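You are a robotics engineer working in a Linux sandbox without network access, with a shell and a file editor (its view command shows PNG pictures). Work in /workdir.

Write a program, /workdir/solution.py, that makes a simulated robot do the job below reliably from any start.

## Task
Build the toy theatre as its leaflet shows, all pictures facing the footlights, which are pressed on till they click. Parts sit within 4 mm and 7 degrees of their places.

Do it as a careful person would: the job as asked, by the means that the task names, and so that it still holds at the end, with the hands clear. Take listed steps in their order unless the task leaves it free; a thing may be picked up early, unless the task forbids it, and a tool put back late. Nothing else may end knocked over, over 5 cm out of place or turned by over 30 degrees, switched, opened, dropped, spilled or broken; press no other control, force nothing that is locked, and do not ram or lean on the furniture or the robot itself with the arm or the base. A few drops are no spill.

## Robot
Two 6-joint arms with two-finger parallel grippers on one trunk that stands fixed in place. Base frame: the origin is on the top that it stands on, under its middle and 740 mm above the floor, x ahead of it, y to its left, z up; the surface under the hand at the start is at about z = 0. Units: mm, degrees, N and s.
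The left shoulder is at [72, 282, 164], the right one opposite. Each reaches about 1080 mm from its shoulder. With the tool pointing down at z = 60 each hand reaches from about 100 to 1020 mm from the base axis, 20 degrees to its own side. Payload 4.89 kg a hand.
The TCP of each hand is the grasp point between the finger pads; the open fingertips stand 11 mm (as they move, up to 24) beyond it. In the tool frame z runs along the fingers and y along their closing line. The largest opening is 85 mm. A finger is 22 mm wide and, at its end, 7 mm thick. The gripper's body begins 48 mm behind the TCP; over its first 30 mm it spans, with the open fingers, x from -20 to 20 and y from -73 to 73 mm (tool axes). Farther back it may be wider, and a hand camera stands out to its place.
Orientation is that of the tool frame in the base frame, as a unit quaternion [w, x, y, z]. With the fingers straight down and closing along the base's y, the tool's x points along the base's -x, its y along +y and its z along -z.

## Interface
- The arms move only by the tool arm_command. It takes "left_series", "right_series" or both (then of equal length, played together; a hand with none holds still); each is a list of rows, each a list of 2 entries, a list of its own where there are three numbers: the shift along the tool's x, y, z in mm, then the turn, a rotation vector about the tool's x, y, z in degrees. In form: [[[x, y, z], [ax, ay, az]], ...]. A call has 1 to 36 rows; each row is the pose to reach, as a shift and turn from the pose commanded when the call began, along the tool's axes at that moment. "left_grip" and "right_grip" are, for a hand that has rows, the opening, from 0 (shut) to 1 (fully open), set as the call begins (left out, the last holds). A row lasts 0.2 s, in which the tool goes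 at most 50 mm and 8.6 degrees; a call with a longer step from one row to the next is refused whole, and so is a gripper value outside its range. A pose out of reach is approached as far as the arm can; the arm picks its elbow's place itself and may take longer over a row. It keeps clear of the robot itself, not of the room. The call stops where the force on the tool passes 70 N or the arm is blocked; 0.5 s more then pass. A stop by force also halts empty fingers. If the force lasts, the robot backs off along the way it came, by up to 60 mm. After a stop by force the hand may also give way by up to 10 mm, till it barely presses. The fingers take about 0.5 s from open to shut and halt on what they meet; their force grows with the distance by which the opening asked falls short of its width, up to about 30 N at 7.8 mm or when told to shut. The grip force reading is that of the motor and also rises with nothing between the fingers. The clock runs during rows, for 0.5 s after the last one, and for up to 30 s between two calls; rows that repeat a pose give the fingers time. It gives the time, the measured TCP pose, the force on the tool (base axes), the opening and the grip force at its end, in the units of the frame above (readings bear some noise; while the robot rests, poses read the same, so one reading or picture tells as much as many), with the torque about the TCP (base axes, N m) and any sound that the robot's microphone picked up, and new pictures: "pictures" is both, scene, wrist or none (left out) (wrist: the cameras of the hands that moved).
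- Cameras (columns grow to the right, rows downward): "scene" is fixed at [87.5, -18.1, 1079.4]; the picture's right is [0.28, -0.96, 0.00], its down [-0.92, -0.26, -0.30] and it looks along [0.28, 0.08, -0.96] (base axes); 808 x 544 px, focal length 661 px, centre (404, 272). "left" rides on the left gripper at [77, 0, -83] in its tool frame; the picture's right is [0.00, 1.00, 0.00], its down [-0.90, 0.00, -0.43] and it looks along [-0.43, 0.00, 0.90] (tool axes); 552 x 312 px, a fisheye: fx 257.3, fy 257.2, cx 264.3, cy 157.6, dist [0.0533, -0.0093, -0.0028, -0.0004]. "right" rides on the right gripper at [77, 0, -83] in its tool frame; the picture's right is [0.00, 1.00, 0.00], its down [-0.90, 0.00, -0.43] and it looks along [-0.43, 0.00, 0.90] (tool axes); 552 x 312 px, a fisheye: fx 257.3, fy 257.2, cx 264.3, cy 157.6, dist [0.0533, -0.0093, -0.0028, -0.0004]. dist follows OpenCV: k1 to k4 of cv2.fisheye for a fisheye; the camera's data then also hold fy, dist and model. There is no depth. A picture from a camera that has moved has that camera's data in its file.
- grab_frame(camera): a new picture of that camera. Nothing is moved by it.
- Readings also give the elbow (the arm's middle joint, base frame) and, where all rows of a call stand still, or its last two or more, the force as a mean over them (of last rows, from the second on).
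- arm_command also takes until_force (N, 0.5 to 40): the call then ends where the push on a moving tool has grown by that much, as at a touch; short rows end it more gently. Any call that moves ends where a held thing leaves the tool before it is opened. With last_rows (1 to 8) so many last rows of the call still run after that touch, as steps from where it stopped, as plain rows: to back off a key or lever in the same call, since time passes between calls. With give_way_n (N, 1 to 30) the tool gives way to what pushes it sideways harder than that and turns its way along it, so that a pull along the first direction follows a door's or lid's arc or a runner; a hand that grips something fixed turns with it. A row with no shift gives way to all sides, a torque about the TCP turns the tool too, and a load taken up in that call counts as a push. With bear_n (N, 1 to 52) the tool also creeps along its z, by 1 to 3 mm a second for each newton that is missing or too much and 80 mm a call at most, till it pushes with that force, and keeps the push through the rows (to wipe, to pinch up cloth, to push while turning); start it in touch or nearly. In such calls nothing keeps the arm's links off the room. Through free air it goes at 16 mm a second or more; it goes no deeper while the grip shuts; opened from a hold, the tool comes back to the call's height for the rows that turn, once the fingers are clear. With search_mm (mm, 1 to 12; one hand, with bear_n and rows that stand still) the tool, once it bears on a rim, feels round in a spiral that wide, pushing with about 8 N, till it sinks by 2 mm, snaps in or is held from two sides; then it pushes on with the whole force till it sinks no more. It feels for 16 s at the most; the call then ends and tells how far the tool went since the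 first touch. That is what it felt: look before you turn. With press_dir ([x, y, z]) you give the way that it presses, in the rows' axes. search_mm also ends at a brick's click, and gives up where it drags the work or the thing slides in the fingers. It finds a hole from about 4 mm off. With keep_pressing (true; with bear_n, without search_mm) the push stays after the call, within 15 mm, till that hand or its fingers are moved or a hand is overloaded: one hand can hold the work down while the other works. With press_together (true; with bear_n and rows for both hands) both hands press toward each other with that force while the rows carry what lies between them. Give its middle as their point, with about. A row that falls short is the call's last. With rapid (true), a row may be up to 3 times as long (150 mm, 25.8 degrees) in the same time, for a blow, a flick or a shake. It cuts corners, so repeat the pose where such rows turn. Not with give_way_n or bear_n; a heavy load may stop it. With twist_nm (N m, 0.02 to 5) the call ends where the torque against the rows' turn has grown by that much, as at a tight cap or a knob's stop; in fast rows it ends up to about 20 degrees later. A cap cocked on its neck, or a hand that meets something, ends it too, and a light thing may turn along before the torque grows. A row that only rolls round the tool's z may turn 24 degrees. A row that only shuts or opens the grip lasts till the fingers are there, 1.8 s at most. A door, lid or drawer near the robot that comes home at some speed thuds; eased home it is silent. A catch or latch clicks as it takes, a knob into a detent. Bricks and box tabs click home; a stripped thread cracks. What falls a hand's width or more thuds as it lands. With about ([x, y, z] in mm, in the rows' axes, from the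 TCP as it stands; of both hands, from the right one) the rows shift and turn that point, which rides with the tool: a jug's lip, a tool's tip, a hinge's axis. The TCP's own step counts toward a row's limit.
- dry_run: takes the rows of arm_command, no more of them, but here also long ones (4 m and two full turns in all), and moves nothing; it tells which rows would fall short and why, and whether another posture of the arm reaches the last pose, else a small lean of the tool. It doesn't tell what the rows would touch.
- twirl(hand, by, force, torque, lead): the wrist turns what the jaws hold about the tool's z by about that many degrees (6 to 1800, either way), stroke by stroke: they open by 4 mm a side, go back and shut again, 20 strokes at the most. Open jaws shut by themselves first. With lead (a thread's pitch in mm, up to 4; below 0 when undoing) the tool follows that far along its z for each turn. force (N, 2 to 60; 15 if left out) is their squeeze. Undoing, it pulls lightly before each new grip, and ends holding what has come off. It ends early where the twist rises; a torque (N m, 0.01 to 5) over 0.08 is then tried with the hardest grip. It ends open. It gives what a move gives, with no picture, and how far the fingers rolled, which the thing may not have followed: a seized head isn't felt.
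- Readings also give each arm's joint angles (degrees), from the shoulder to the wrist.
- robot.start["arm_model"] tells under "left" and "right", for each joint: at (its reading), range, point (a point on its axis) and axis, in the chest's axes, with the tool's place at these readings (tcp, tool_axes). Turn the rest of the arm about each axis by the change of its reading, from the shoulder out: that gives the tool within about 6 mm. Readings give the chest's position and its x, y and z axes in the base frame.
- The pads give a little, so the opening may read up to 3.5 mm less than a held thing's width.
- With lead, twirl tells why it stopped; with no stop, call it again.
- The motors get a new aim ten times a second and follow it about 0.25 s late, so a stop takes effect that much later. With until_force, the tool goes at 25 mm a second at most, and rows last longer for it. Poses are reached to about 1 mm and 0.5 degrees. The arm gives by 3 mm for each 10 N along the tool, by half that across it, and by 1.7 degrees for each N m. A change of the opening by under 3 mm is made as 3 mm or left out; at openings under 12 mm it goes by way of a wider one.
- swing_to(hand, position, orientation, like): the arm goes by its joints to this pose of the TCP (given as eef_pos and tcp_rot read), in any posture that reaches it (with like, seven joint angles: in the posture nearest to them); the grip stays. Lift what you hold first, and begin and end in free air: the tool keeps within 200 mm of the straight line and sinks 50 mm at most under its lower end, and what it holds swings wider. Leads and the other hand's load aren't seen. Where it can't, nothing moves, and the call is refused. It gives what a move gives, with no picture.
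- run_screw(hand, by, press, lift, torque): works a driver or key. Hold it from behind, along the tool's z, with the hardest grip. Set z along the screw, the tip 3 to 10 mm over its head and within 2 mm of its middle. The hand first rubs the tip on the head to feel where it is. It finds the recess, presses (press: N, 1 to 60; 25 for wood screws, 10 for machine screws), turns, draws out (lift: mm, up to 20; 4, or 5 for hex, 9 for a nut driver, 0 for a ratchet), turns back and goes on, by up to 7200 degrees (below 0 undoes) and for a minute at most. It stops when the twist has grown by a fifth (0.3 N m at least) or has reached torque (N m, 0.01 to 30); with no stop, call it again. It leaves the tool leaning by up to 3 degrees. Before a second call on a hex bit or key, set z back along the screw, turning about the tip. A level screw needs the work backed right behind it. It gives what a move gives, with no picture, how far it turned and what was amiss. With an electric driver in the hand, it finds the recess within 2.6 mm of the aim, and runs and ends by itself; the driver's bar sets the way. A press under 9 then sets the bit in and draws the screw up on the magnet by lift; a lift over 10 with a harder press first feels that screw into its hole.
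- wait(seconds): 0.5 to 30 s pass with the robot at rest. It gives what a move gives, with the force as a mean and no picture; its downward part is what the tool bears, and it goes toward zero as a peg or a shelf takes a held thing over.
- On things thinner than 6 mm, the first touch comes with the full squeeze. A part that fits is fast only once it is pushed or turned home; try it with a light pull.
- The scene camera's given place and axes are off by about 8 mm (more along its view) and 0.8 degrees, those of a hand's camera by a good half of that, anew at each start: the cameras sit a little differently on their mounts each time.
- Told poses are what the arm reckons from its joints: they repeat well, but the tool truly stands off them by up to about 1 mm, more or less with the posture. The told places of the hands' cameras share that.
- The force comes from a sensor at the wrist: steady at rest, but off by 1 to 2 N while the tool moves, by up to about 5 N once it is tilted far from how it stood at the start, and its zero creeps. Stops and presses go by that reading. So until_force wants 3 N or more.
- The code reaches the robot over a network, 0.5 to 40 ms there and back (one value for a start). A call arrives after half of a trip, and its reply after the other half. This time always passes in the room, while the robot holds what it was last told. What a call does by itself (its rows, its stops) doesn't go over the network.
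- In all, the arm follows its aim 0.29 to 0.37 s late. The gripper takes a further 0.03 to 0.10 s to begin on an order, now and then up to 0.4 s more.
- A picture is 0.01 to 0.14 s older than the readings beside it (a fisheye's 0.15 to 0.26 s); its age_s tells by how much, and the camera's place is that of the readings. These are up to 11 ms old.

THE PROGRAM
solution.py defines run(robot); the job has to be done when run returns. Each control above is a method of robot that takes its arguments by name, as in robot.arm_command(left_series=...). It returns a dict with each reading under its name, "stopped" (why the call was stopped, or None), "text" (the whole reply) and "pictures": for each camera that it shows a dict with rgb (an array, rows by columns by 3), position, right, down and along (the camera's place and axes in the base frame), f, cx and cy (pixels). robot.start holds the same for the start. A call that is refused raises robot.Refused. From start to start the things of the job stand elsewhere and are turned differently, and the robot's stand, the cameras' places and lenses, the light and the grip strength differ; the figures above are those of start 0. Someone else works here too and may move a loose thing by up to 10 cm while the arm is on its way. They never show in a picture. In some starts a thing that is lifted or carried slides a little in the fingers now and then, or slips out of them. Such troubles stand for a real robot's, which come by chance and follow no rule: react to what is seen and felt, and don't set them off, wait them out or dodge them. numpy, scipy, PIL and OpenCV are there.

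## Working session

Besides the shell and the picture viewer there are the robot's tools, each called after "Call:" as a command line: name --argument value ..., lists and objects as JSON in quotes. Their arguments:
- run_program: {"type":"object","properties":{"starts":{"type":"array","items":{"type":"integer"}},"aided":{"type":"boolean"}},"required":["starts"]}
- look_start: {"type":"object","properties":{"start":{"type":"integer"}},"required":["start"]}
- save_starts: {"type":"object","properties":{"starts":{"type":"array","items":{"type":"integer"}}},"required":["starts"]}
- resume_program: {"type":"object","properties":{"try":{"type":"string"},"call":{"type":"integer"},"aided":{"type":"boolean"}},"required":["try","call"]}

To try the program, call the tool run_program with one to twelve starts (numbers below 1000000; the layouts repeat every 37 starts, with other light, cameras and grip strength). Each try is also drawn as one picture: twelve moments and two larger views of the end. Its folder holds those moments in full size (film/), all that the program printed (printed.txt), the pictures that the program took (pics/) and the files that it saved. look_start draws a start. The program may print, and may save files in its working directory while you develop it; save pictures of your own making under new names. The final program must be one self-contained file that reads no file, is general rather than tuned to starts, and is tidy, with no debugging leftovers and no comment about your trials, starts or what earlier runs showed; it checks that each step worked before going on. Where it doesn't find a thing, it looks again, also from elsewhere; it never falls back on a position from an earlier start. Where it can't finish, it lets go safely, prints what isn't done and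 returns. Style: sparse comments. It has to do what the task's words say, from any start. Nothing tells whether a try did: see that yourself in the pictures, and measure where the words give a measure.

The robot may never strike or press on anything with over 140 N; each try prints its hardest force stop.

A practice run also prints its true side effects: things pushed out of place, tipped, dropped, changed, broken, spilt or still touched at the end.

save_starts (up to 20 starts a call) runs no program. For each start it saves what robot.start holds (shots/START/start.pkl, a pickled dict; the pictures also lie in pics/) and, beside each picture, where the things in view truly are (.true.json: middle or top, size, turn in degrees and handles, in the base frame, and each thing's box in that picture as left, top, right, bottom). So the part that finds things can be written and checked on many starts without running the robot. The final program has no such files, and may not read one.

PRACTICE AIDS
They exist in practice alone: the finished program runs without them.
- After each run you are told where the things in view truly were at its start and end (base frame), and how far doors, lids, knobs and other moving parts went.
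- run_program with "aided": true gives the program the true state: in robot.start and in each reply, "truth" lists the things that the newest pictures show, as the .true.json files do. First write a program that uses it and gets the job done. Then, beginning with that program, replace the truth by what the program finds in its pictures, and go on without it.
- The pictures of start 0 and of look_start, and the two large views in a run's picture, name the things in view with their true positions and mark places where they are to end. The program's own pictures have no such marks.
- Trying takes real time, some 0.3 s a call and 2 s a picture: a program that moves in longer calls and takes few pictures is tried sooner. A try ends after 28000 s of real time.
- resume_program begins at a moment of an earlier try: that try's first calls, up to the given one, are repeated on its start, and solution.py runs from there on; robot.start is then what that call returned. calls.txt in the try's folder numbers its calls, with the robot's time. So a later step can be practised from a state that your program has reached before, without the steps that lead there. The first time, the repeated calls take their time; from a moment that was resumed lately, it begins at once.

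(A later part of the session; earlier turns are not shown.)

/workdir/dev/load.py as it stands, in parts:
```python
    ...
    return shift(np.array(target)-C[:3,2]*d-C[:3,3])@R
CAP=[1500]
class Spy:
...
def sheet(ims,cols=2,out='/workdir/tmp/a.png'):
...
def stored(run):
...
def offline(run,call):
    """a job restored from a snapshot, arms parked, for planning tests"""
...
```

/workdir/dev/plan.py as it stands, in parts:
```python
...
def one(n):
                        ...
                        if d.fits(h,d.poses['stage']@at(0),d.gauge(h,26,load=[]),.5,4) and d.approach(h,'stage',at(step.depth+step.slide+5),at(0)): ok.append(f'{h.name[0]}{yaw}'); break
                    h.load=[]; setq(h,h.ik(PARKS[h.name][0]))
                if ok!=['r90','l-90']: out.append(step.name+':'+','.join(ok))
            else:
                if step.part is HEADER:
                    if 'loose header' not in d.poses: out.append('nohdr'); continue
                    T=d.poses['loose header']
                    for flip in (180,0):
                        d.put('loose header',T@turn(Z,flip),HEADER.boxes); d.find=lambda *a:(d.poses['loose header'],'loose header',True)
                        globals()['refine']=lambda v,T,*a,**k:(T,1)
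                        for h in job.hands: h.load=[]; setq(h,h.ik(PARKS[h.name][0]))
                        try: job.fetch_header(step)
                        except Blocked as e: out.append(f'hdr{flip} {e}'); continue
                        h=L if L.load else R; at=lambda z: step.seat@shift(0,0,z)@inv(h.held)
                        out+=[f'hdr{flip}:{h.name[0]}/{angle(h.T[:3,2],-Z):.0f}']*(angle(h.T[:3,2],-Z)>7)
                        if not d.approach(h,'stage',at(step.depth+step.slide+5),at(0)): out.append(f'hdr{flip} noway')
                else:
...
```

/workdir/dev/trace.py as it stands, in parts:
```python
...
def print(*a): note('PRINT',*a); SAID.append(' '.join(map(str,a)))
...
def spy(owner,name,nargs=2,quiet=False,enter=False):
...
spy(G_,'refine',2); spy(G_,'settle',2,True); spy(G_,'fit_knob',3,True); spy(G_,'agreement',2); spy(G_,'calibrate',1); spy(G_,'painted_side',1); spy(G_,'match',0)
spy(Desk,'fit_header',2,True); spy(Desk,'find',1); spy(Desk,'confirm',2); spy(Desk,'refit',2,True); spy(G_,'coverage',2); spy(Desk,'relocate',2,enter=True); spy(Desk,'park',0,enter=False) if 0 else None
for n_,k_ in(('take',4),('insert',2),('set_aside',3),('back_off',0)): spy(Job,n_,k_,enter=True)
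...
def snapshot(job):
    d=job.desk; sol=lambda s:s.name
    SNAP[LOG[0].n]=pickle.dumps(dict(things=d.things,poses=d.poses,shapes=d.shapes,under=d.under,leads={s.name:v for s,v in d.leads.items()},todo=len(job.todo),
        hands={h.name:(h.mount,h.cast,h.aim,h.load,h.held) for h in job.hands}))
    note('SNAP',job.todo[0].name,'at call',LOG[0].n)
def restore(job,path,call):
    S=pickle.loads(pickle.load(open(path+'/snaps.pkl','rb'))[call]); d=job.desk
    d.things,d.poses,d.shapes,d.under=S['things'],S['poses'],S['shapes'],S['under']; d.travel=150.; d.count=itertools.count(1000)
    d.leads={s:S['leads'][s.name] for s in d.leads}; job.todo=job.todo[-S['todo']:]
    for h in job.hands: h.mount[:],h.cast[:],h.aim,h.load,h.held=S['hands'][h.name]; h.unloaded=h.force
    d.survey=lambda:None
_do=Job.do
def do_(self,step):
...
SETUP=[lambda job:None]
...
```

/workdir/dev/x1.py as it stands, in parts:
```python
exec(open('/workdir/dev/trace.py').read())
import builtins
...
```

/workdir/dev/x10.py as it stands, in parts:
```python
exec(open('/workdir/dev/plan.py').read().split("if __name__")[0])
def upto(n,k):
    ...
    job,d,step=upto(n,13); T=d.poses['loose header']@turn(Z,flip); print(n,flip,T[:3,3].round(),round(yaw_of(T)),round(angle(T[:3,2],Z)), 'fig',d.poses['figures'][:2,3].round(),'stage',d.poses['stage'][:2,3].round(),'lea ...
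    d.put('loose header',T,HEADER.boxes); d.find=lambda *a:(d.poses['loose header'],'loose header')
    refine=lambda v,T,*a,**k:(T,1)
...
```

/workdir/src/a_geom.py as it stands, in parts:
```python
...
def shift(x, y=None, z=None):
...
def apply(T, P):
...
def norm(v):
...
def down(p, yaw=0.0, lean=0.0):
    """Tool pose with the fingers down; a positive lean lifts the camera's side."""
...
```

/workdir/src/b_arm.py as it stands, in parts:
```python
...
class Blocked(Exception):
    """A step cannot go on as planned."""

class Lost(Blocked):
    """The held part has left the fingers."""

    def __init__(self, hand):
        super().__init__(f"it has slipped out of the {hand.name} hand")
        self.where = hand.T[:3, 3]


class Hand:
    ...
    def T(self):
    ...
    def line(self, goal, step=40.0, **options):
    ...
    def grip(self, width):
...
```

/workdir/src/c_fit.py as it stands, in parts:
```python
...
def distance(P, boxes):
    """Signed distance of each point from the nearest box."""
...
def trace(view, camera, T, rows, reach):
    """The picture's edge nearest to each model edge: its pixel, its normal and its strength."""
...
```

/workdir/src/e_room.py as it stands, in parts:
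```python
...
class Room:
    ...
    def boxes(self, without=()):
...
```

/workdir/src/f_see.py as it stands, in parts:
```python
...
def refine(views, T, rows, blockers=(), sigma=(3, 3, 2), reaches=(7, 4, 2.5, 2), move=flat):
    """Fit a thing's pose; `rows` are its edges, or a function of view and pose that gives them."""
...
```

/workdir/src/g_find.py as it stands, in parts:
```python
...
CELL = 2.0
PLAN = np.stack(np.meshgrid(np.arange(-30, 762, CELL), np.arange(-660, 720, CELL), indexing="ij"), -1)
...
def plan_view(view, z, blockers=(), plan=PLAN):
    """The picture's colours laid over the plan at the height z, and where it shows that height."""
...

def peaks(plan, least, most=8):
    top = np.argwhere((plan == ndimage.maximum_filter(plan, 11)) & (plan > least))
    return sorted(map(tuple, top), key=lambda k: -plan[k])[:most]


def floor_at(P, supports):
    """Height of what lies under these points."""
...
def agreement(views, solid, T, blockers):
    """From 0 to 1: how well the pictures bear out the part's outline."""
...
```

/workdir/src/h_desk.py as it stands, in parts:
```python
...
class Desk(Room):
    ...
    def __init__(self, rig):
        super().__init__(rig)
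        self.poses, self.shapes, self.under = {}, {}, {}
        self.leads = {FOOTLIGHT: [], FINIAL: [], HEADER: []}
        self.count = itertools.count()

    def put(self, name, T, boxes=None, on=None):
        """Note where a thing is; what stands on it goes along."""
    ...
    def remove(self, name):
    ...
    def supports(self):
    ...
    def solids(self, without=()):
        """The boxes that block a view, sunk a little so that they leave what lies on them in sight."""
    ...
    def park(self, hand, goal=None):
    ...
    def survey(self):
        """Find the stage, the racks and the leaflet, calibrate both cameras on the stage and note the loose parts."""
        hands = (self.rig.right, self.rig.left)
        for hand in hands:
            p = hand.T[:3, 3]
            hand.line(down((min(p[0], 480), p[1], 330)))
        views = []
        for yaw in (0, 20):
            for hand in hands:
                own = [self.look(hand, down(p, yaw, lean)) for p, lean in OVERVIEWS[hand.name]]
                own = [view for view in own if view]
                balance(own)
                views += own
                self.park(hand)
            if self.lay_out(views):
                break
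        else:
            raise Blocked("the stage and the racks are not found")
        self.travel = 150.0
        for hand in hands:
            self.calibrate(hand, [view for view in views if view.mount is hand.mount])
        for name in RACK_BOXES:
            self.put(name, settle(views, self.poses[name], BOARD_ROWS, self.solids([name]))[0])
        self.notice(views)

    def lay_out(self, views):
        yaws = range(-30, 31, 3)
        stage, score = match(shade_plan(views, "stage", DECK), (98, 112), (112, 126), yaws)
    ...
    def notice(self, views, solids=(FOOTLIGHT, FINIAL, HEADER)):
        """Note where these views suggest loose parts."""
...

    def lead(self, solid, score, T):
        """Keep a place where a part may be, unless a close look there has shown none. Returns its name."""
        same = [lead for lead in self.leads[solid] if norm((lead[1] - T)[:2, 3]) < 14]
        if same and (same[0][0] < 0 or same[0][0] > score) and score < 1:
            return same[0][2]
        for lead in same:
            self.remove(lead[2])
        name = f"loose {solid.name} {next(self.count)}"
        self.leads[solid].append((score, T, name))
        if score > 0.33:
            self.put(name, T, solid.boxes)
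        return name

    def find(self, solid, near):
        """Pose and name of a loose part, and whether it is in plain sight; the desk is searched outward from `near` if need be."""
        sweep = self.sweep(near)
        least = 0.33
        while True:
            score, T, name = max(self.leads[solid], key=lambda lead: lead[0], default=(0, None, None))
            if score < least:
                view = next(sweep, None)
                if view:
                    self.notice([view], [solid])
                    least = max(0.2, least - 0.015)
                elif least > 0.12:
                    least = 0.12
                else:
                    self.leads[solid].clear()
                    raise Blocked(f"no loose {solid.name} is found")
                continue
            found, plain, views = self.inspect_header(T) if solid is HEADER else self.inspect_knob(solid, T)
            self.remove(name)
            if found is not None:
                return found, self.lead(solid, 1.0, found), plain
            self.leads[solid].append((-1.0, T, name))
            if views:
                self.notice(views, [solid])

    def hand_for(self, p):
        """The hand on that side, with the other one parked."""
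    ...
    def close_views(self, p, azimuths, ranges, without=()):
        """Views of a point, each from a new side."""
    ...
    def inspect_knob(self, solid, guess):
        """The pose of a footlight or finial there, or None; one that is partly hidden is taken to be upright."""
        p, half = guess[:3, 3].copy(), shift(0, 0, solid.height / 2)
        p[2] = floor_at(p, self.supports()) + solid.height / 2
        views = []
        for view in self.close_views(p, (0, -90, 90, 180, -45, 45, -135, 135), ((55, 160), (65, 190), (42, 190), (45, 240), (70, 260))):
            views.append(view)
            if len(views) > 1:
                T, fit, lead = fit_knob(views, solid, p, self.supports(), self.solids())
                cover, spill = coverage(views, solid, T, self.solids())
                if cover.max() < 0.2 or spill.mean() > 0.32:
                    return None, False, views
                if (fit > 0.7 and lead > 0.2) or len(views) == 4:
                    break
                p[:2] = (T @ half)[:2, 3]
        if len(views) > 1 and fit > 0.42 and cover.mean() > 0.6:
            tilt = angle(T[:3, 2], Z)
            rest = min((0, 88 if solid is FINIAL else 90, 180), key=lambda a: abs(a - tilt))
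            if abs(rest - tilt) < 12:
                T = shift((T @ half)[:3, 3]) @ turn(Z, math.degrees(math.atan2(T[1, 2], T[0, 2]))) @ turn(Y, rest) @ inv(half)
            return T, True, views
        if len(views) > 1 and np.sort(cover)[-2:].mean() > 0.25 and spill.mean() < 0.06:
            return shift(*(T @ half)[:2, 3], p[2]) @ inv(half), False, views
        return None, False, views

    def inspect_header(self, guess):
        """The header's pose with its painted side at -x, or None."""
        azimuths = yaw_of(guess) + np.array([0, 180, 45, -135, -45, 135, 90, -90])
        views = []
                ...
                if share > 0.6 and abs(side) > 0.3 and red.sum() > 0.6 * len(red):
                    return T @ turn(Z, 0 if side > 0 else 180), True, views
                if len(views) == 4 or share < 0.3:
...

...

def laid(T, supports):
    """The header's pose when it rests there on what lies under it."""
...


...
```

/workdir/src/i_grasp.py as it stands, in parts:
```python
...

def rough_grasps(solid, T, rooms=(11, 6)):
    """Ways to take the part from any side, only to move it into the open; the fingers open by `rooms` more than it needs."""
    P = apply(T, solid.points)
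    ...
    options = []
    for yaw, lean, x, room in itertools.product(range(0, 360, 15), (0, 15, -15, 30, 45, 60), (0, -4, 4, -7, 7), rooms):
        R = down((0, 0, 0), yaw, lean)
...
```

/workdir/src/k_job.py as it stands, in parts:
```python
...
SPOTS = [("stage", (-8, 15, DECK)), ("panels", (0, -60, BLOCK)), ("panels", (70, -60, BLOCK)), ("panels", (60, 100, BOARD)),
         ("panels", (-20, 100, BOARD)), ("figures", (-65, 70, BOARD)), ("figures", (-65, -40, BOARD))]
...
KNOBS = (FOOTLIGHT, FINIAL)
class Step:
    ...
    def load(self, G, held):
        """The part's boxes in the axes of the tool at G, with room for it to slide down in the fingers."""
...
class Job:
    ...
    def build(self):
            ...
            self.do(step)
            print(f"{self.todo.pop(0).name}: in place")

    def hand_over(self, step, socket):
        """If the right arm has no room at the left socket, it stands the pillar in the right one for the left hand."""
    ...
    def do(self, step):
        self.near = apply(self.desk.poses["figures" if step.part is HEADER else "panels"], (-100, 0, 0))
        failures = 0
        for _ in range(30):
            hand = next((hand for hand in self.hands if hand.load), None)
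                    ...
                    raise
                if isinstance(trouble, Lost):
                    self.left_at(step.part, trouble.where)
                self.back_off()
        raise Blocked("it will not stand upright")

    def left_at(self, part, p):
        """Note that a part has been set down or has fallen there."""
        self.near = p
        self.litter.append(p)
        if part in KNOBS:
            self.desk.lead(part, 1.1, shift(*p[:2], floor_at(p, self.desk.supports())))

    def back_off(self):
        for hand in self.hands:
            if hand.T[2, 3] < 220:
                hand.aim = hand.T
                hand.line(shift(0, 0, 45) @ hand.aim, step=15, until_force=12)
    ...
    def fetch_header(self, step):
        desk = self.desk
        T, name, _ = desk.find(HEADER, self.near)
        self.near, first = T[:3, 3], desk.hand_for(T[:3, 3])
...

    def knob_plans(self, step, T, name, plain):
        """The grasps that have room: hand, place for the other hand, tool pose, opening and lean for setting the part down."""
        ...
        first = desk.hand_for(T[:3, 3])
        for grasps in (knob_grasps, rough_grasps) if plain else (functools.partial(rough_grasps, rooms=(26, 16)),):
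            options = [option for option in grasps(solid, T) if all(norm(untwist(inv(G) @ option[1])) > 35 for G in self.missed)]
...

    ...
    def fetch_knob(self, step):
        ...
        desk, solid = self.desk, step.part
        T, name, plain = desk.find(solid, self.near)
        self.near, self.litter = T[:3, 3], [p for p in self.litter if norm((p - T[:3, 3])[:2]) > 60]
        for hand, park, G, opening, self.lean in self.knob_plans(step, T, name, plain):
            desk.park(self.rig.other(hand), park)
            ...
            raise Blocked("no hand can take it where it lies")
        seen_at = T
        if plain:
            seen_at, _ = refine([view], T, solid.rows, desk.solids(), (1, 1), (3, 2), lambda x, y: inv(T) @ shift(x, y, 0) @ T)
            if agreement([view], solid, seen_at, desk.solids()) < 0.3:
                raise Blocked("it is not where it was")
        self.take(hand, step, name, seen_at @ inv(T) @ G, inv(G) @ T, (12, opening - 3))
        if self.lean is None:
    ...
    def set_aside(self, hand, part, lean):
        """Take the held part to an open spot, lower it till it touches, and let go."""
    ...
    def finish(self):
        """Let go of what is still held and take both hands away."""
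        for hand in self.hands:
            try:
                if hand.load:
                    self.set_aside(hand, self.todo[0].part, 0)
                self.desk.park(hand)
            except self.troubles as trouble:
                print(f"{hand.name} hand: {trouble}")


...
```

View /workdir/tmp/a.png

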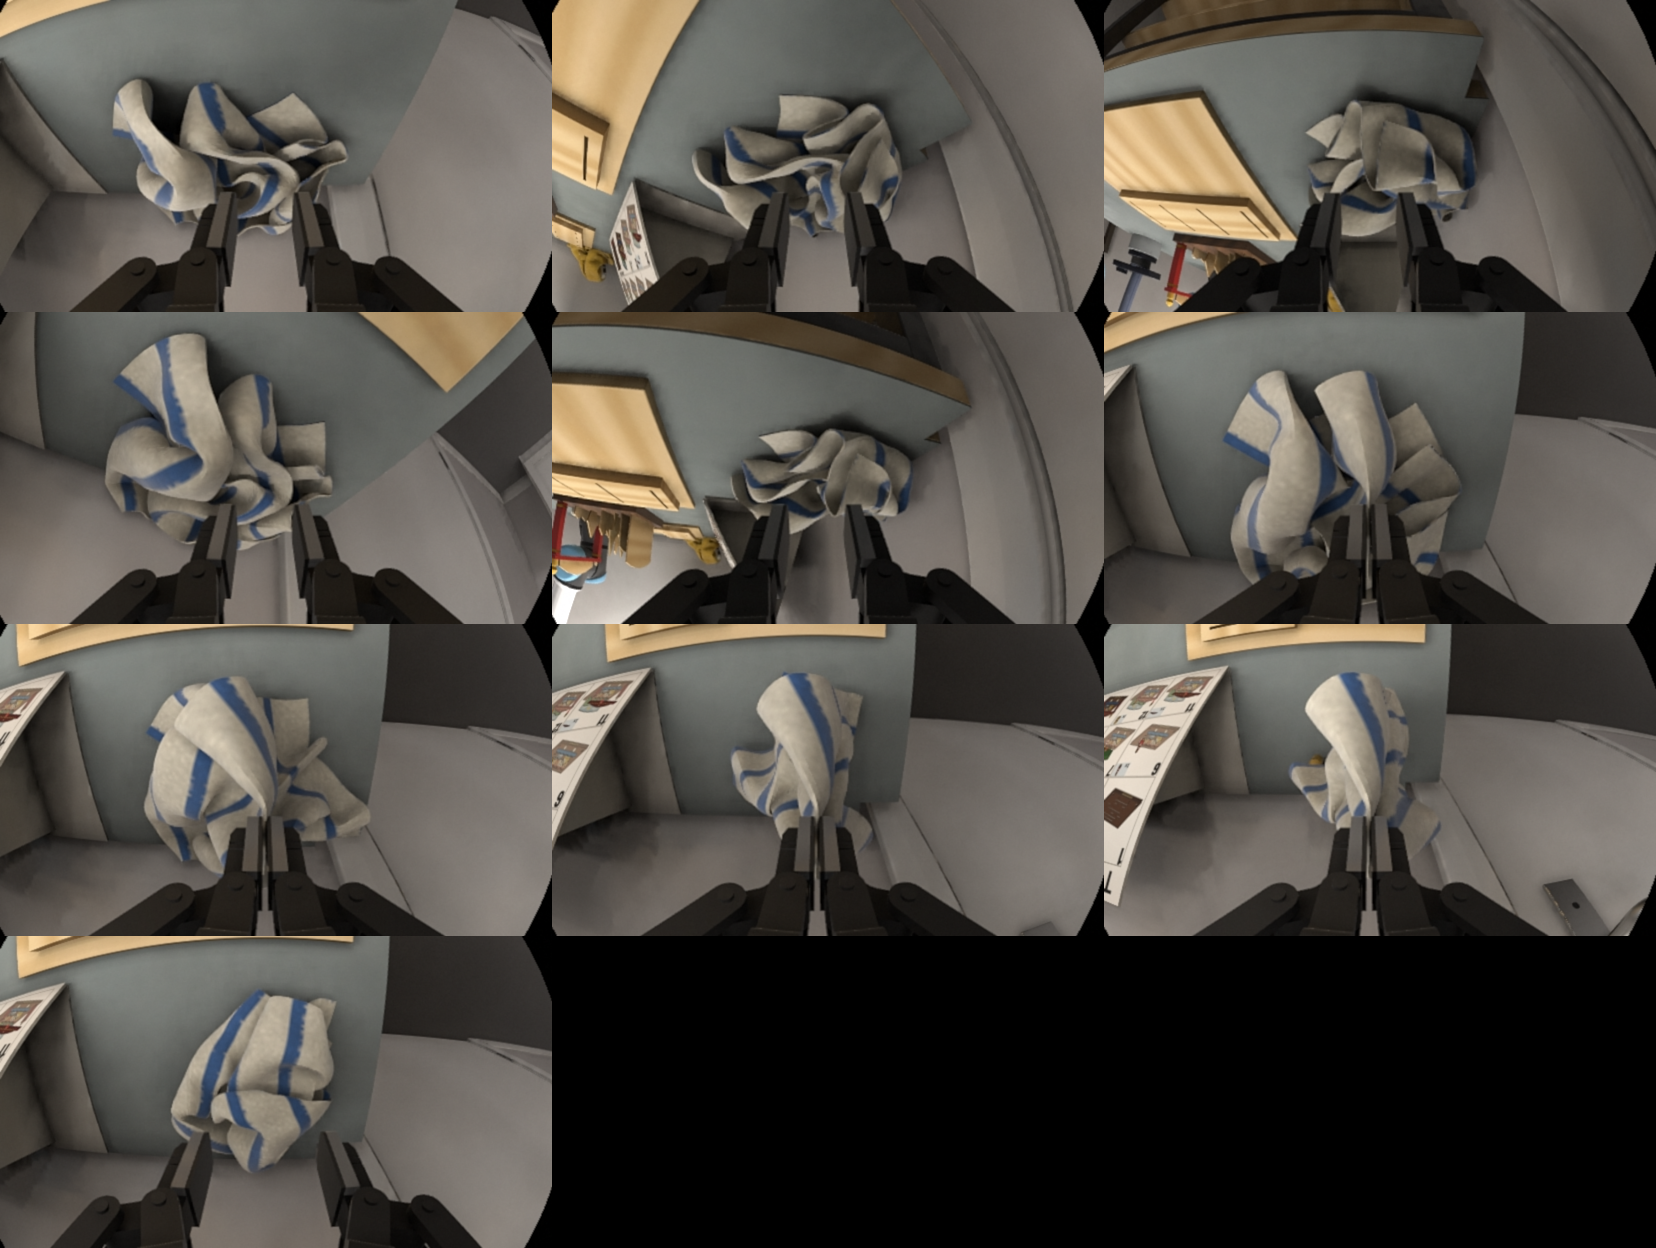

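```bash
cd /workdir && cat > dev/t4.py <<'E'
exec(open('/workdir/dev/load.py').read())
def creases(views, blockers):
    total, count = 0.0, 0.0
    for view in views:
        (_, _, light), shown = plan_view(view, 25, blockers)
        shown = shown * (np.linalg.norm(PLAN - view.T[:2, 3], axis=2) < 0.9 * view.T[2, 3])
        total = total + shown * (np.abs(ndimage.gaussian_filter(light, 1) - ndimage.gaussian_filter(light, 3)) > 0.025)
        count = count + shown
    return total / np.maximum(count, 1)
def cloths(self,views):
    P=np.dstack([PLAN,30+0*PLAN[...,0]]).reshape(-1,3)
    known=self.boxes([n for n in self.things if n.startswith('loose')])
    free=distance(P,known).reshape(PLAN.shape[:2])>12
    s=ndimage.gaussian_filter(creases(views,self.solids())*free,8)
    labels,n=ndimage.label(s>0.5)
    return [(PLAN[labels==k].mean(0).round().tolist(),int((labels==k).sum()*4/100),s[labels==k].max().round(2)) for k in range(1,n+1) if (labels==k).sum()>300],s
ims=[]
for run in sorted(glob.glob('/workdir/runs/0[12][09]_start*')):
    run=run.split('/')[-1]
    try: V=stored(run); call=min(pickle.load(open(f'/workdir/runs/{run}/snaps.pkl','rb')))
    except Exception as e: continue
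    vs=[V[n] for n in sorted(V)[:7]]; d=offline(run,call).desk
    c,s=cloths(d,vs); print(run,c); ims.append(np.dstack([np.clip(x*255,0,255).astype(np.uint8) for x in (s,s,np.maximum(s,s>.5))])[::-2,::-2])
V=stored('021_start14'); d=offline('020_start14',301).desk
V2=stored('020_start14')
for n in range(302,315):
    if n in V2: print(n,V2[n].T[:3,3].round(),cloths(d,[V2[n]])[0])
sheet(ims,4)
E
rm -f tmp/a.png; OMP_NUM_THREADS=1 python dev/t4.py
```

```text
019_start17 [([406.0, 515.0], 229, np.float32(0.79)), ([256.0, -191.0], 169, np.float32(0.88)), ([354.0, 172.0], 25, np.float32(0.6)), ([512.0, -511.0], 163, np.float32(0.77)), ([571.0, 224.0], 44, np.float32(0.66)), ([644.0, 396.0], 160, np.float32(0.88))]
019_start24 [([235.0, -303.0], 139, np.float32(0.87)), ([114.0, 508.0], 13, np.float32(0.62)), ([417.0, 511.0], 235, np.float32(0.8)), ([352.0, 172.0], 24, np.float32(0.6)), ([367.0, -107.0], 38, np.float32(0.64)), ([510.0, -519.0], 211, np.float32(0.84)), ([557.0, 82.0], 111, np.float32(0.73)), ([651.0, 398.0], 181, np.float32(0.9))]
019_start26 [([230.0, -338.0], 126, np.float32(0.86)), ([402.0, 514.0], 277, np.float32(0.84)), ([334.0, -109.0], 43, np.float32(0.64)), ([350.0, 167.0], 48, np.float32(0.66)), ([510.0, -515.0], 152, np.float32(0.81)), ([586.0, 204.0], 114, np.float32(0.82)), ([546.0, -108.0], 14, np.float32(0.56)), ([645.0, 400.0], 199, np.float32(0.87))]
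019_start4 [([380.0, 602.0], 214, np.float32(0.73)), ([503.0, -416.0], 191, np.float32(0.86)), ([536.0, -26.0], 41, np.float32(0.73)), ([591.0, 299.0], 101, np.float32(0.78)), ([652.0, 494.0], 186, np.float32(0.87)), ([666.0, -223.0], 82, np.float32(0.86))]
019_start5 [([383.0, 477.0], 301, np.float32(0.77)), ([243.0, -261.0], 184, np.float32(0.93)), ([301.0, 123.0], 27, np.float32(0.6)), ([468.0, -559.0], 206, np.float32(0.83)), ([557.0, 187.0], 92, np.float32(0.81)), ([599.0, 349.0], 165, np.float32(0.88))]
019_start6 [([387.0, 522.0], 295, np.float32(0.8)), ([252.0, -161.0], 179, np.float32(0.84)), ([513.0, -510.0], 157, np.float32(0.78)), ([571.0, 104.0], 178, np.float32(0.79)), ([653.0, 397.0], 197, np.float32(0.87))]
019_start7 [([385.0, 503.0], 228, np.float32(0.79)), ([273.0, -357.0], 122, np.float32(0.87)), ([344.0, 173.0], 40, np.float32(0.64)), ([347.0, -99.0], 14, np.float32(0.56)), ([509.0, -513.0], 150, np.float32(0.8)), ([587.0, 226.0], 74, np.float32(0.77)), ([542.0, -118.0], 17, np.float32(0.58)), ([650.0, 398.0], 183, np.float32(0.9))]
020_start10 [([405.0, 518.0], 276, np.float32(0.84)), ([274.0, -377.0], 121, np.float32(0.88)), ([354.0, -105.0], 49, np.float32(0.66)), ([356.0, 173.0], 37, np.float32(0.65)), ([510.0, -511.0], 176, np.float32(0.82)), ([558.0, 94.0], 127, np.float32(0.75)), ([653.0, 398.0], 193, np.float32(0.88))]
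020_start11 [([391.0, 502.0], 225, np.float32(0.8)), ([256.0, -238.0], 137, np.float32(0.86)), ([344.0, -105.0], 41, np.float32(0.63)), ([340.0, 173.0], 31, np.float32(0.61)), ([511.0, -515.0], 193, np.float32(0.83)), ([537.0, -136.0], 20, np.float32(0.64)), ([581.0, 222.0], 76, np.float32(0.79)), ([645.0, 398.0], 165, np.float32(0.88))]
020_start12 [([400.0, 525.0], 262, np.float32(0.82)), ([312.0, -373.0], 113, np.float32(0.83)), ([336.0, 172.0], 27, np.float32(0.59)), ([379.0, -99.0], 29, np.float32(0.61)), ([510.0, -505.0], 111, np.float32(0.74)), ([534.0, -128.0], 29, np.float32(0.73)), ([588.0, 233.0], 57, np.float32(0.68)), ([648.0, 397.0], 180, np.float32(0.87))]
020_start14 [([390.0, 504.0], 280, np.float32(0.8)), ([341.0, -240.0], 154, np.float32(0.83)), ([504.0, -521.0], 194, np.float32(0.84)), ([574.0, 128.0], 163, np.float32(0.82)), ([653.0, 396.0], 202, np.float32(0.88))]
020_start16 [([397.0, 517.0], 250, np.float32(0.81)), ([307.0, -346.0], 130, np.float32(0.82)), ([343.0, 172.0], 35, np.float32(0.63)), ([358.0, -102.0], 18, np.float32(0.58)), ([512.0, -508.0], 139, np.float32(0.76)), ([618.0, 289.0], 313, np.float32(0.9))]
020_start19 [([245.0, -298.0], 123, np.float32(0.84)), ([421.0, 507.0], 235, np.float32(0.83)), ([335.0, -95.0], 55, np.float32(0.65)), ([512.0, -514.0], 164, np.float32(0.79)), ([567.0, 134.0], 107, np.float32(0.71)), ([650.0, 399.0], 188, np.float32(0.89))]
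020_start20 [([400.0, 513.0], 258, np.float32(0.81)), ([257.0, -334.0], 123, np.float32(0.86)), ([316.0, -96.0], 35, np.float32(0.62)), ([513.0, -511.0], 174, np.float32(0.8)), ([532.0, -139.0], 21, np.float32(0.69)), ([567.0, 224.0], 40, np.float32(0.66)), ([648.0, 397.0], 175, np.float32(0.88))]
020_start22 [([405.0, 513.0], 247, np.float32(0.74)), ([333.0, -107.0], 42, np.float32(0.66)), ([345.0, 172.0], 38, np.float32(0.63)), ([322.0, -287.0], 137, np.float32(0.87)), ([510.0, -510.0], 140, np.float32(0.8)), ([538.0, 79.0], 16, np.float32(0.65)), ([568.0, 225.0], 40, np.float32(0.65)), ([648.0, 398.0], 173, np.float32(0.88))]
020_start3 [([399.0, 523.0], 349, np.float32(0.8)), ([279.0, -209.0], 137, np.float32(0.84)), ([377.0, -101.0], 28, np.float32(0.56)), ([492.0, -522.0], 142, np.float32(0.82)), ([585.0, 214.0], 74, np.float32(0.7)), ([651.0, 399.0], 187, np.float32(0.89))]
020_start8 [([394.0, 523.0], 278, np.float32(0.8)), ([301.0, -207.0], 170, np.float32(0.85)), ([350.0, 176.0], 29, np.float32(0.62)), ([495.0, -474.0], 182, np.float32(0.78)), ([541.0, 48.0], 101, np.float32(0.73)), ([642.0, 399.0], 157, np.float32(0.88))]
302 [215. 338. 291.] [([298.0, 500.0], 94, np.float32(0.73)), ([304.0, 153.0], 43, np.float32(0.68)), ([249.0, 280.0], 24, np.float32(0.56))]
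303 [311. 241. 291.] [([332.0, 445.0], 33, np.float32(0.59))]
304 [312. 466. 291.] [([339.0, 511.0], 114, np.float32(0.86))]
305 [ 73. 242. 292.] [([243.0, 243.0], 14, np.float32(0.74))]
306 [311.  16. 291.] [([237.0, -170.0], 15, np.float32(0.62)), ([352.0, 175.0], 94, np.float32(0.75)), ([371.0, -119.0], 36, np.float32(0.65))]
307 [550. 242. 292.] [([567.0, 294.0], 156, np.float32(0.81)), ([648.0, 393.0], 152, np.float32(0.86))]
308 [ 73.  17. 291.] [([219.0, -148.0], 25, np.float32(0.71))]
310 [ 375. -126.  153.] []
311 [462. -39. 153.] [([474.0, -110.0], 73, np.float32(0.76))]
313 [549. 466. 291.] [([544.0, 439.0], 184, np.float32(0.82)), ([641.0, 399.0], 136, np.float32(0.85))]
314 [549.  17. 291.] [([532.0, 200.0], 92, np.float32(0.86)), ([511.0, -150.0], 76, np.float32(0.8))]
```

View /workdir/tmp/a.png

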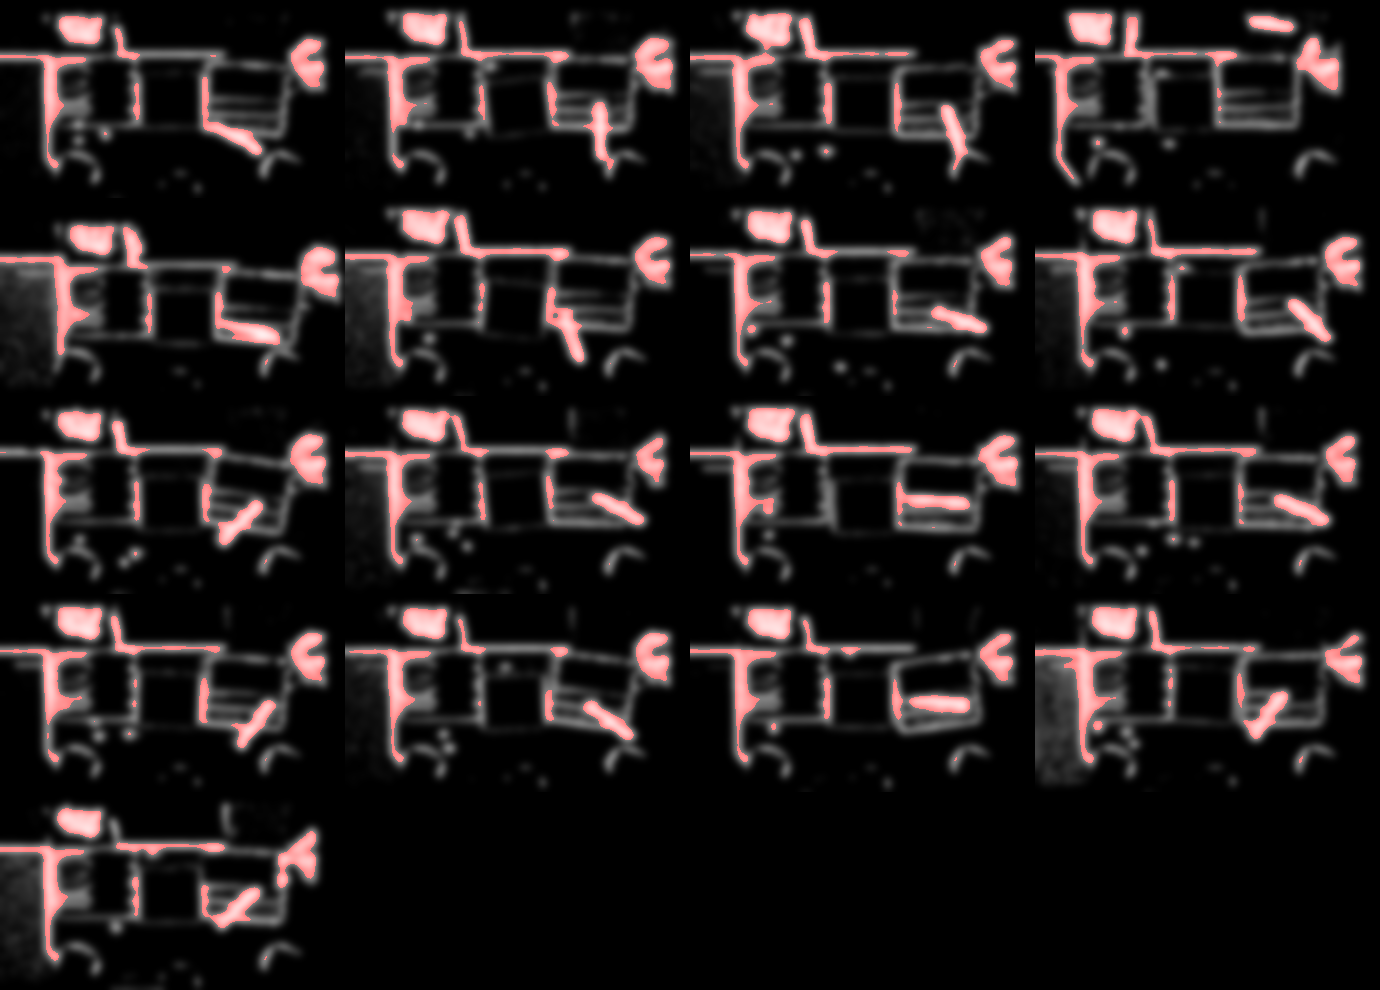

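```bash
cd /workdir && python - <<'E'
s=open('dev/t4.py').read()
a=s.index("    labels,n=ndimage.label(s>0.5)"); b=s.index("ims=[]")
s=s[:a]+'''    depth=CELL*ndimage.distance_transform_edt(s>0.5)
    labels,n=ndimage.label(depth>30)
    return [(PLAN[labels==k].mean(0).round().tolist(),int((labels==k).sum()*4/100),int(depth[labels==k].max())) for k in range(1,n+1)],s
'''+s[b:]
s=s.replace("sheet(ims,4)","for n in (9,19): print(n,V[n].T[:3,3].round(),cloths(d,[V[n]])[0])")
open('dev/t4.py','w').write(s)
E
OMP_NUM_THREADS=1 python dev/t4.py
```

```text
019_start17 [([202.0, -266.0], 0, 30), ([211.0, -252.0], 1, 33), ([218.0, -231.0], 0, 30), ([341.0, 509.0], 1, 34), ([485.0, -511.0], 13, 43), ([502.0, 512.0], 0, 31), ([544.0, -482.0], 0, 30), ([574.0, -514.0], 0, 30), ([576.0, -518.0], 0, 30), ([642.0, 398.0], 43, 52)]
019_start24 [([256.0, -301.0], 2, 36), ([323.0, 502.0], 9, 40), ([305.0, -300.0], 0, 31), ([440.0, -552.0], 0, 30), ([498.0, -515.0], 39, 50), ([487.0, 516.0], 1, 33), ([649.0, 400.0], 54, 55)]
019_start26 [([225.0, -342.0], 1, 32), ([344.0, 505.0], 6, 39), ([479.0, 517.0], 1, 32), ([473.0, -524.0], 6, 39), ([486.0, -500.0], 0, 30), ([533.0, -474.0], 0, 32), ([644.0, 399.0], 63, 64)]
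019_start4 [([337.0, 600.0], 0, 33), ([495.0, -420.0], 31, 48), ([651.0, 495.0], 58, 59)]
019_start5 [([220.0, -302.0], 13, 37), ([297.0, 451.0], 7, 41), ([471.0, -550.0], 41, 42), ([451.0, 466.0], 5, 38), ([565.0, 184.0], 0, 32), ([596.0, 350.0], 44, 53), ([578.0, 188.0], 0, 30)]
019_start6 [([258.0, -168.0], 3, 34), ([327.0, 504.0], 14, 45), ([443.0, 520.0], 0, 30), ([476.0, 519.0], 3, 34), ([474.0, -518.0], 7, 40), ([492.0, -486.0], 0, 31), ([494.0, -484.0], 0, 31), ([496.0, -482.0], 0, 30), ([519.0, -472.0], 0, 30), ([526.0, -470.0], 0, 31), ([650.0, 400.0], 60, 58)]
019_start7 [([267.0, -368.0], 2, 34), ([276.0, -346.0], 0, 30), ([336.0, 504.0], 3, 36), ([357.0, 510.0], 0, 30), ([494.0, -507.0], 16, 42), ([495.0, 511.0], 0, 31), ([649.0, 401.0], 55, 56)]
020_start10 [([259.0, -393.0], 3, 36), ([274.0, -380.0], 0, 30), ([372.0, 510.0], 9, 38), ([488.0, -506.0], 17, 42), ([486.0, 518.0], 5, 36), ([508.0, 524.0], 0, 30), ([560.0, -490.0], 0, 30), ([651.0, 400.0], 61, 58)]
020_start11 [([223.0, -195.0], 2, 36), ([266.0, -256.0], 1, 32), ([280.0, -264.0], 0, 30), ([341.0, 506.0], 2, 35), ([421.0, 510.0], 1, 34), ([503.0, -508.0], 38, 48), ([499.0, 509.0], 0, 32), ([644.0, 399.0], 45, 52)]
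020_start12 [([310.0, -389.0], 0, 30), ([344.0, 510.0], 4, 37), ([483.0, 519.0], 2, 34), ([492.0, -497.0], 4, 34), ([646.0, 401.0], 50, 53)]
020_start14 [([334.0, 504.0], 4, 38), ([364.0, 512.0], 0, 30), ([414.0, 512.0], 0, 31), ([481.0, -521.0], 25, 47), ([470.0, 518.0], 0, 30), ([487.0, 513.0], 0, 32), ([542.0, -490.0], 0, 30), ([651.0, 399.0], 67, 62)]
020_start16 [([274.0, -408.0], 0, 30), ([276.0, -406.0], 0, 30), ([312.0, -338.0], 0, 30), ([314.0, -330.0], 0, 30), ([316.0, -323.0], 0, 30), ([341.0, 508.0], 4, 36), ([318.0, -319.0], 0, 30), ([492.0, -504.0], 9, 39), ([486.0, 516.0], 1, 33), ([648.0, 401.0], 58, 56), ([674.0, 340.0], 0, 30)]
020_start19 [([212.0, -268.0], 0, 31), ([333.0, 501.0], 5, 39), ([480.0, -514.0], 12, 42), ([487.0, 515.0], 1, 34), ([540.0, -482.0], 0, 30), ([576.0, -520.0], 0, 30), ([649.0, 401.0], 59, 58), ([674.0, 344.0], 0, 30)]
020_start20 [([250.0, -343.0], 0, 30), ([255.0, -331.0], 0, 32), ([344.0, 505.0], 5, 39), ([384.0, 516.0], 0, 30), ([395.0, 518.0], 0, 30), ([490.0, -508.0], 19, 44), ([491.0, 516.0], 1, 34), ([647.0, 399.0], 51, 55)]
020_start22 [([329.0, 501.0], 4, 39), ([321.0, -306.0], 6, 34), ([478.0, -518.0], 5, 38), ([494.0, -492.0], 0, 31), ([496.0, -490.0], 0, 31), ([503.0, 509.0], 0, 33), ([498.0, -488.0], 0, 30), ([510.0, -480.0], 0, 30), ([519.0, -475.0], 0, 33), ([646.0, 399.0], 51, 55)]
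020_start3 [([226.0, -167.0], 0, 32), ([232.0, -174.0], 0, 30), ([260.0, -206.0], 0, 30), ([263.0, -208.0], 0, 31), ([274.0, -210.0], 0, 30), ([286.0, -212.0], 0, 31), ([429.0, 519.0], 29, 44), ([318.0, -240.0], 0, 30), ([331.0, -249.0], 1, 34), ([448.0, -542.0], 0, 30), ([474.0, -529.0], 10, 42), ([499.0, -479.0], 0, 32), ([649.0, 401.0], 59, 57)]
020_start8 [([287.0, -224.0], 4, 36), ([337.0, 506.0], 6, 39), ([330.0, -262.0], 0, 30), ([336.0, -269.0], 0, 31), ([342.0, -276.0], 0, 31), ([344.0, -279.0], 0, 30), ([346.0, -282.0], 0, 30), ([378.0, 516.0], 0, 30), ([506.0, -488.0], 16, 44), ([500.0, 513.0], 0, 33), ([640.0, 399.0], 39, 50)]
302 [215. 338. 291.] [([324.0, 495.0], 2, 36), ([340.0, 504.0], 0, 30)]
303 [311. 241. 291.] []
304 [312. 466. 291.] [([331.0, 504.0], 4, 38)]
305 [ 73. 242. 292.] []
306 [311.  16. 291.] []
307 [550. 242. 292.] [([649.0, 395.0], 44, 58)]
308 [ 73.  17. 291.] []
310 [ 375. -126.  153.] []
311 [462. -39. 153.] []
313 [549. 466. 291.] [([507.0, 508.0], 0, 32), ([627.0, 371.0], 9, 42)]
314 [549.  17. 291.] [([521.0, -140.0], 0, 33), ([530.0, 180.0], 0, 30)]
9 [567. 429. 166.] [([614.0, 399.0], 15, 44), ([648.0, 372.0], 0, 30)]
19 [567. 429. 215.] [([642.0, 428.0], 40, 60)]
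```

```bash
cd /workdir && python - <<'E'
def sub(f,*pairs):
    s=open(f).read()
    for a,b in zip(pairs[::2],pairs[1::2]):
        assert s.count(a)==1,(f,a,s.count(a))
        s=s.replace(a,b)
    open(f,'w').write(s)
sub('src/g_find.py','''def peaks(plan, least, most=8):''','''def crease_plan(views, blockers):
    """The share of the pictures that show an edge at each spot, of those that look down on it."""
    total, count = 0.0, 0.0
    for view in views:
        (_, _, light), shown = plan_view(view, 25, blockers)
        shown = shown * (np.linalg.norm(PLAN - view.T[:2, 3], axis=2) < 0.9 * view.T[2, 3])
        total = total + shown * (np.abs(ndimage.gaussian_filter(light, 1) - ndimage.gaussian_filter(light, 3)) > 0.025)
        count = count + shown
    return total / np.maximum(count, 1)


def peaks(plan, least, most=8):''')
sub('src/h_desk.py',
'''        self.count = itertools.count()
''','''        self.cloths, self.count = [], itertools.count()
''',
'''        self.notice(views)

''','''        self.notice(views)
        self.cloths = [Cloth(self, p) for p in self.heaps(views, 47)]

''',
'''    def lead(self, solid, score, T):''','''    def heaps(self, views, radius):
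        """Middles of the creased patches that are at least this broad."""
        P = np.dstack([PLAN, 30 + 0 * PLAN[..., 0]])
        free = distance(P.reshape(-1, 3), self.solids() + self.things["walls"]).reshape(P.shape[:2]) > 12
        depth = CELL * ndimage.distance_transform_edt(ndimage.gaussian_filter(free * crease_plan(views, self.solids()), 8) > 0.5)
        labels, count = ndimage.label(depth > 30)
        return [P[labels == k].mean(0) for k in range(1, count + 1) if depth[labels == k].max() > radius]

    def lead(self, solid, score, T):''',
'''        """Pose and name of a loose part, and whether it is in plain sight; the desk is searched outward from `near` if need be."""''',
'''        """Pose and name of a loose part; the desk is searched outward from `near` if need be."""''',
'''raise Blocked(f"no loose {solid.name} is found")''','''raise Missing(f"no loose {solid.name} is in sight")''',
'''found, plain, views = self.inspect''','''found, views = self.inspect''',
'''self.lead(solid, 1.0, found), plain''','''self.lead(solid, 1.0, found)''',
'''        """The pose of a footlight or finial there, or None; one that is partly hidden is taken to be upright."""''',
'''        """The pose of a footlight or finial that lies there in plain sight, or None, and the views taken."""''',
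'''                    return None, False, views
                if (fit''','''                    return None, views
                if (fit''',
'''            return T, True, views
        if len(views) > 1 and np.sort(cover)[-2:].mean() > 0.25 and spill.mean() < 0.06:
            return shift(*(T @ half)[:2, 3], p[2]) @ inv(half), False, views
        return None, False, views''','''            return T, views
        return None, views''',
'''painted side at -x, or None."""''','''painted side at -x, or None, and the views taken."""''',
'''else 180), True, views''','''else 180), views''',
'''                    break
        return None, False, views''','''                    break
        return None, views''',
'''def laid(T, supports):''','''class Cloth:
    """A crumpled cloth on the desk, which may hide a part."""

    def __init__(self, desk, p):
        self.desk, self.p, self.home = desk, p, None

    def look(self):
        views = []
        for view in itertools.islice(self.desk.close_views(self.p, (0, -45, 45, -90, 90), ((76, 300), (66, 280))), 3):
            views.append(view)
            for p in sorted(self.desk.heaps(views, 40), key=lambda p: norm(p - self.p)):
                if norm(p - self.p) < 130:
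                    self.p = p
                    return
        raise Blocked("the cloth is not where it was")

    def move(self, goal, within):
        """Pinch it up and let it down at the goal, till it is seen to lie there."""
        desk = self.desk
        desk.remove("cloth")
        for aside in (0, 0, 20, -20, 0, 30):
            self.look()
            if self.home is None:
                self.home = self.p
            if norm((goal - self.p)[:2]) < within:
                return
            hand = desk.hand_for(self.p)
            G, H = (down((p[0], p[1] + aside, floor_at(p, desk.supports()) + up)) for p, up in ((self.p, 36), (goal, 45)))
            way = [shift(0, 0, 380) @ G, shift(0, 0, 380) @ H, H]
            if desk.go(hand, shift(0, 0, 90) @ G, then=[G] + way, grip=50):
                hand.line(G, step=8, until_force=6)
                hand.grip(0)
                if 0.8 < hand.width < 12:
                    any(hand.line(T, step=15) for T in way)
                    self.p = np.r_[hand.T[:2, 3], self.p[2]]
                hand.grip(60)
                hand.line(shift(0, 0, 90) @ hand.aim, step=15)
        raise Blocked("the cloth does not come to lie in its place")

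    def lay_aside(self, spots):
        """Move it to the most open of these spots on its side of the desk."""
        things = self.desk.boxes(RACK_BOXES)
        self.move(max(spots, key=lambda p: min(distance(p[None], things)[0], 90) - abs(norm(p - self.p) - 280) / 5), 70)
        self.desk.put("cloth", shift(self.p), [box((-80, -80, -30), (80, 80, 40))])

    def put_back(self):
        if self.home is not None:
            self.move(self.home, 25)
            self.home = None


def laid(T, supports):''')
sub('src/b_arm.py','''class Lost(Blocked):''','''class Missing(Blocked):
    """A search of the whole desk has shown no such part."""


class Lost(Blocked):''')
sub('src/i_grasp.py','''def rough_grasps(solid, T, rooms=(11, 6)):
    """Ways to take the part from any side, only to move it into the open; the fingers open by `rooms` more than it needs."""''',
'''def rough_grasps(solid, T):
    """Ways to take the part from any side, only to move it into the open."""''',
'''(0, -4, 4, -7, 7), rooms):''','''(0, -4, 4, -7, 7), (11, 6)):''')
sub('src/k_job.py',
'''            print(f"{self.todo.pop(0).name}: in place")
''','''            print(f"{self.todo.pop(0).name}: in place")
            self.put_cloths_back()
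''',
'''        failures = 0
''','''        cloths, failures = sorted(self.desk.cloths, key=lambda cloth: norm(cloth.p - self.near)), 0
''',
'''                if isinstance(trouble, Lost):
                    self.left_at(step.part, trouble.where)
                self.back_off()
        raise Blocked("it will not stand upright")
''','''                if isinstance(trouble, Lost):
                    self.left_at(step.part, trouble.where)
                self.back_off()
                if isinstance(trouble, Missing) and step.part in KNOBS and cloths:
                    self.look_under(cloths.pop(0))
        raise Blocked("it will not stand upright")

    def look_under(self, cloth):
        self.put_cloths_back()
        self.near = cloth.p
        cloth.lay_aside([apply(self.desk.poses[base], spot) for base, spot in SPOTS if spot[2] == BOARD])

    def put_cloths_back(self):
        for cloth in self.desk.cloths:
            cloth.put_back()
''',
'''T, name, _ = desk.find(HEADER''','''T, name = desk.find(HEADER''',
'''def knob_plans(self, step, T, name, plain):''','''def knob_plans(self, step, T, name):''',
'''(knob_grasps, rough_grasps) if plain else (functools.partial(rough_grasps, rooms=(26, 16)),):''','''(knob_grasps, rough_grasps):''',
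'''T, name, plain = desk.find(solid''','''T, name = desk.find(solid''',
'''self.knob_plans(step, T, name, plain)''','''self.knob_plans(step, T, name)''',
'''        seen_at = T
        if plain:
            seen_at, _ = refine([view], T, solid.rows, desk.solids(), (1, 1), (3, 2), lambda x, y: inv(T) @ shift(x, y, 0) @ T)
            if agreement([view], solid, seen_at, desk.solids()) < 0.3:
                raise Blocked("it is not where it was")
''','''        seen_at, _ = refine([view], T, solid.rows, desk.solids(), (1, 1), (3, 2), lambda x, y: inv(T) @ shift(x, y, 0) @ T)
        if agreement([view], solid, seen_at, desk.solids()) < 0.3:
            raise Blocked("it is not where it was")
''',
'''        """Let go of what is still held and take both hands away."""
        for hand in self.hands:
            try:
                if hand.load:
                    self.set_aside(hand, self.todo[0].part, 0)
                self.desk.park(hand)
            except self.troubles as trouble:
                print(f"{hand.name} hand: {trouble}")
''','''        """Let go of what is still held, put back what was moved and take both hands away."""
        chores = [functools.partial(self.set_aside, hand, self.todo[0].part, 0) for hand in self.hands if hand.load]
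        for chore in chores + [self.put_cloths_back] + [functools.partial(self.desk.park, hand) for hand in self.hands]:
            try:
                chore()
            except self.troubles as trouble:
                print(f"Not done at the end: {trouble}.")
''')
sub('dev/trace.py',"    d.survey=lambda:None\n","    d.survey=lambda:None; d.cloths=[Cloth(d,p) for p in S.get('cloths',[np.array([648.,399,30])])]\n",
"todo=len(job.todo),","todo=len(job.todo),cloths=[c.p for c in d.cloths],",
"spy(Desk,'fit_header',2,True);","spy(Desk,'heaps',2); spy(Cloth,'move',2,enter=True); spy(Desk,'fit_header',2,True);")
sub('dev/plan.py',"d.find=lambda *a:(d.poses['loose header'],'loose header',True)","d.find=lambda *a:(d.poses['loose header'],'loose header')")
sub('dev/load.py',"CAP=[1500]","CAP=[2000]")
E
grep -n "SNAP" runs/019_start17/calls.log | tail -2; grep -n " 756.4 s" runs/019_start17/calls.txt; grep -n "SNAP" runs/020_start14/calls.log | tail -2
cat > solution.py <<'E'
exec(open('/workdir/dev/trace.py').read())
SETUP[0]=lambda job: restore(job,'/workdir/runs/020_start14',301)
E
```

```text
535:# SNAP finial 1 at call 284
590:# SNAP finial 2 at call 313
402:402 756.4 s arm_command
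532:# SNAP finial 1 at call 284
566:# SNAP finial 2 at call 301
```

Call:
resume_program --try "020_start14" --call 382

```text
start 14: the program ran to its end; ended at 2447 s after 765 calls; force stops 1, the hardest at 70 N; side effects: none; picture: runs/024_start14/film.png
truly, at the start (base frame, mm): theatre stage middle [321.0, 17.0, 14.0], turned -90.0 degrees; waves panel middle [291.0, 279.0, 27.0], turned -90.0 degrees; sailing boat figure middle [393.0, -300.0, 44.0], turned -92.0 degrees; whale figure middle [396.0, -201.0, 37.0], turned -92.0 degrees; lighthouse figure middle [465.0, -242.0, 58.0], turned -92.0 degrees; houses panel middle [361.0, 279.0, 41.0], turned -90.0 degrees; fir tree figure middle [463.0, -312.0, 59.0], turned -92.0 degrees; clock tower figure middle [467.0, -172.0, 60.0], turned -92.0 degrees; hills panel middle [431.0, 279.0, 54.0], turned -90.0 degrees; sky panel middle [503.0, 279.0, 68.0], turned -90.0 degrees; pillar middle [391.0, -395.0, 77.0], turned -92.0 degrees; finial middle [306.0, 408.0, 25.0], turned 41.0 degrees; pillar middle [461.0, -397.0, 77.0], turned -92.0 degrees; theatre header middle [343.0, -277.0, 30.0], turned -93.0 degrees; footlight middle [201.0, 410.0, 9.0], turned 3.0 degrees; footlight middle [425.0, 492.0, 18.0], turned -45.0 degrees
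truly, at the end (base frame, mm): theatre stage middle [318.0, 18.0, 14.0], turned -90.0 degrees; waves panel middle [266.0, 17.0, 25.0], turned -90.0 degrees; sailing boat figure middle [286.0, 57.0, 42.0], turned -90.0 degrees; whale figure middle [288.0, -9.0, 35.0], turned -89.0 degrees; lighthouse figure middle [310.0, -47.0, 56.0], turned -90.0 degrees; houses panel middle [333.0, 18.0, 39.0], turned -90.0 degrees; fir tree figure middle [353.0, 78.0, 57.0], turned -90.0 degrees; clock tower figure middle [352.0, 23.0, 58.0], turned -90.0 degrees; hills panel middle [374.0, 18.0, 52.0], turned -90.0 degrees; sky panel middle [395.0, 19.0, 66.0], turned -90.0 degrees; pillar middle [239.0, 115.0, 75.0], turned -90.0 degrees; finial middle [239.0, 114.0, 148.0], turned -49.0 degrees; pillar middle [240.0, -81.0, 75.0], turned -89.0 degrees; finial middle [240.0, -81.0, 148.0], turned 18.0 degrees; theatre header middle [239.0, 17.0, 146.0], turned -90.0 degrees; footlight middle [237.0, 57.0, 29.0], turned -87.0 degrees
limit at 70 N (the readings are from after the stop); the commanded pose is now the measured one | finial 2: no loose finial is in sight | The theatre is built.
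```

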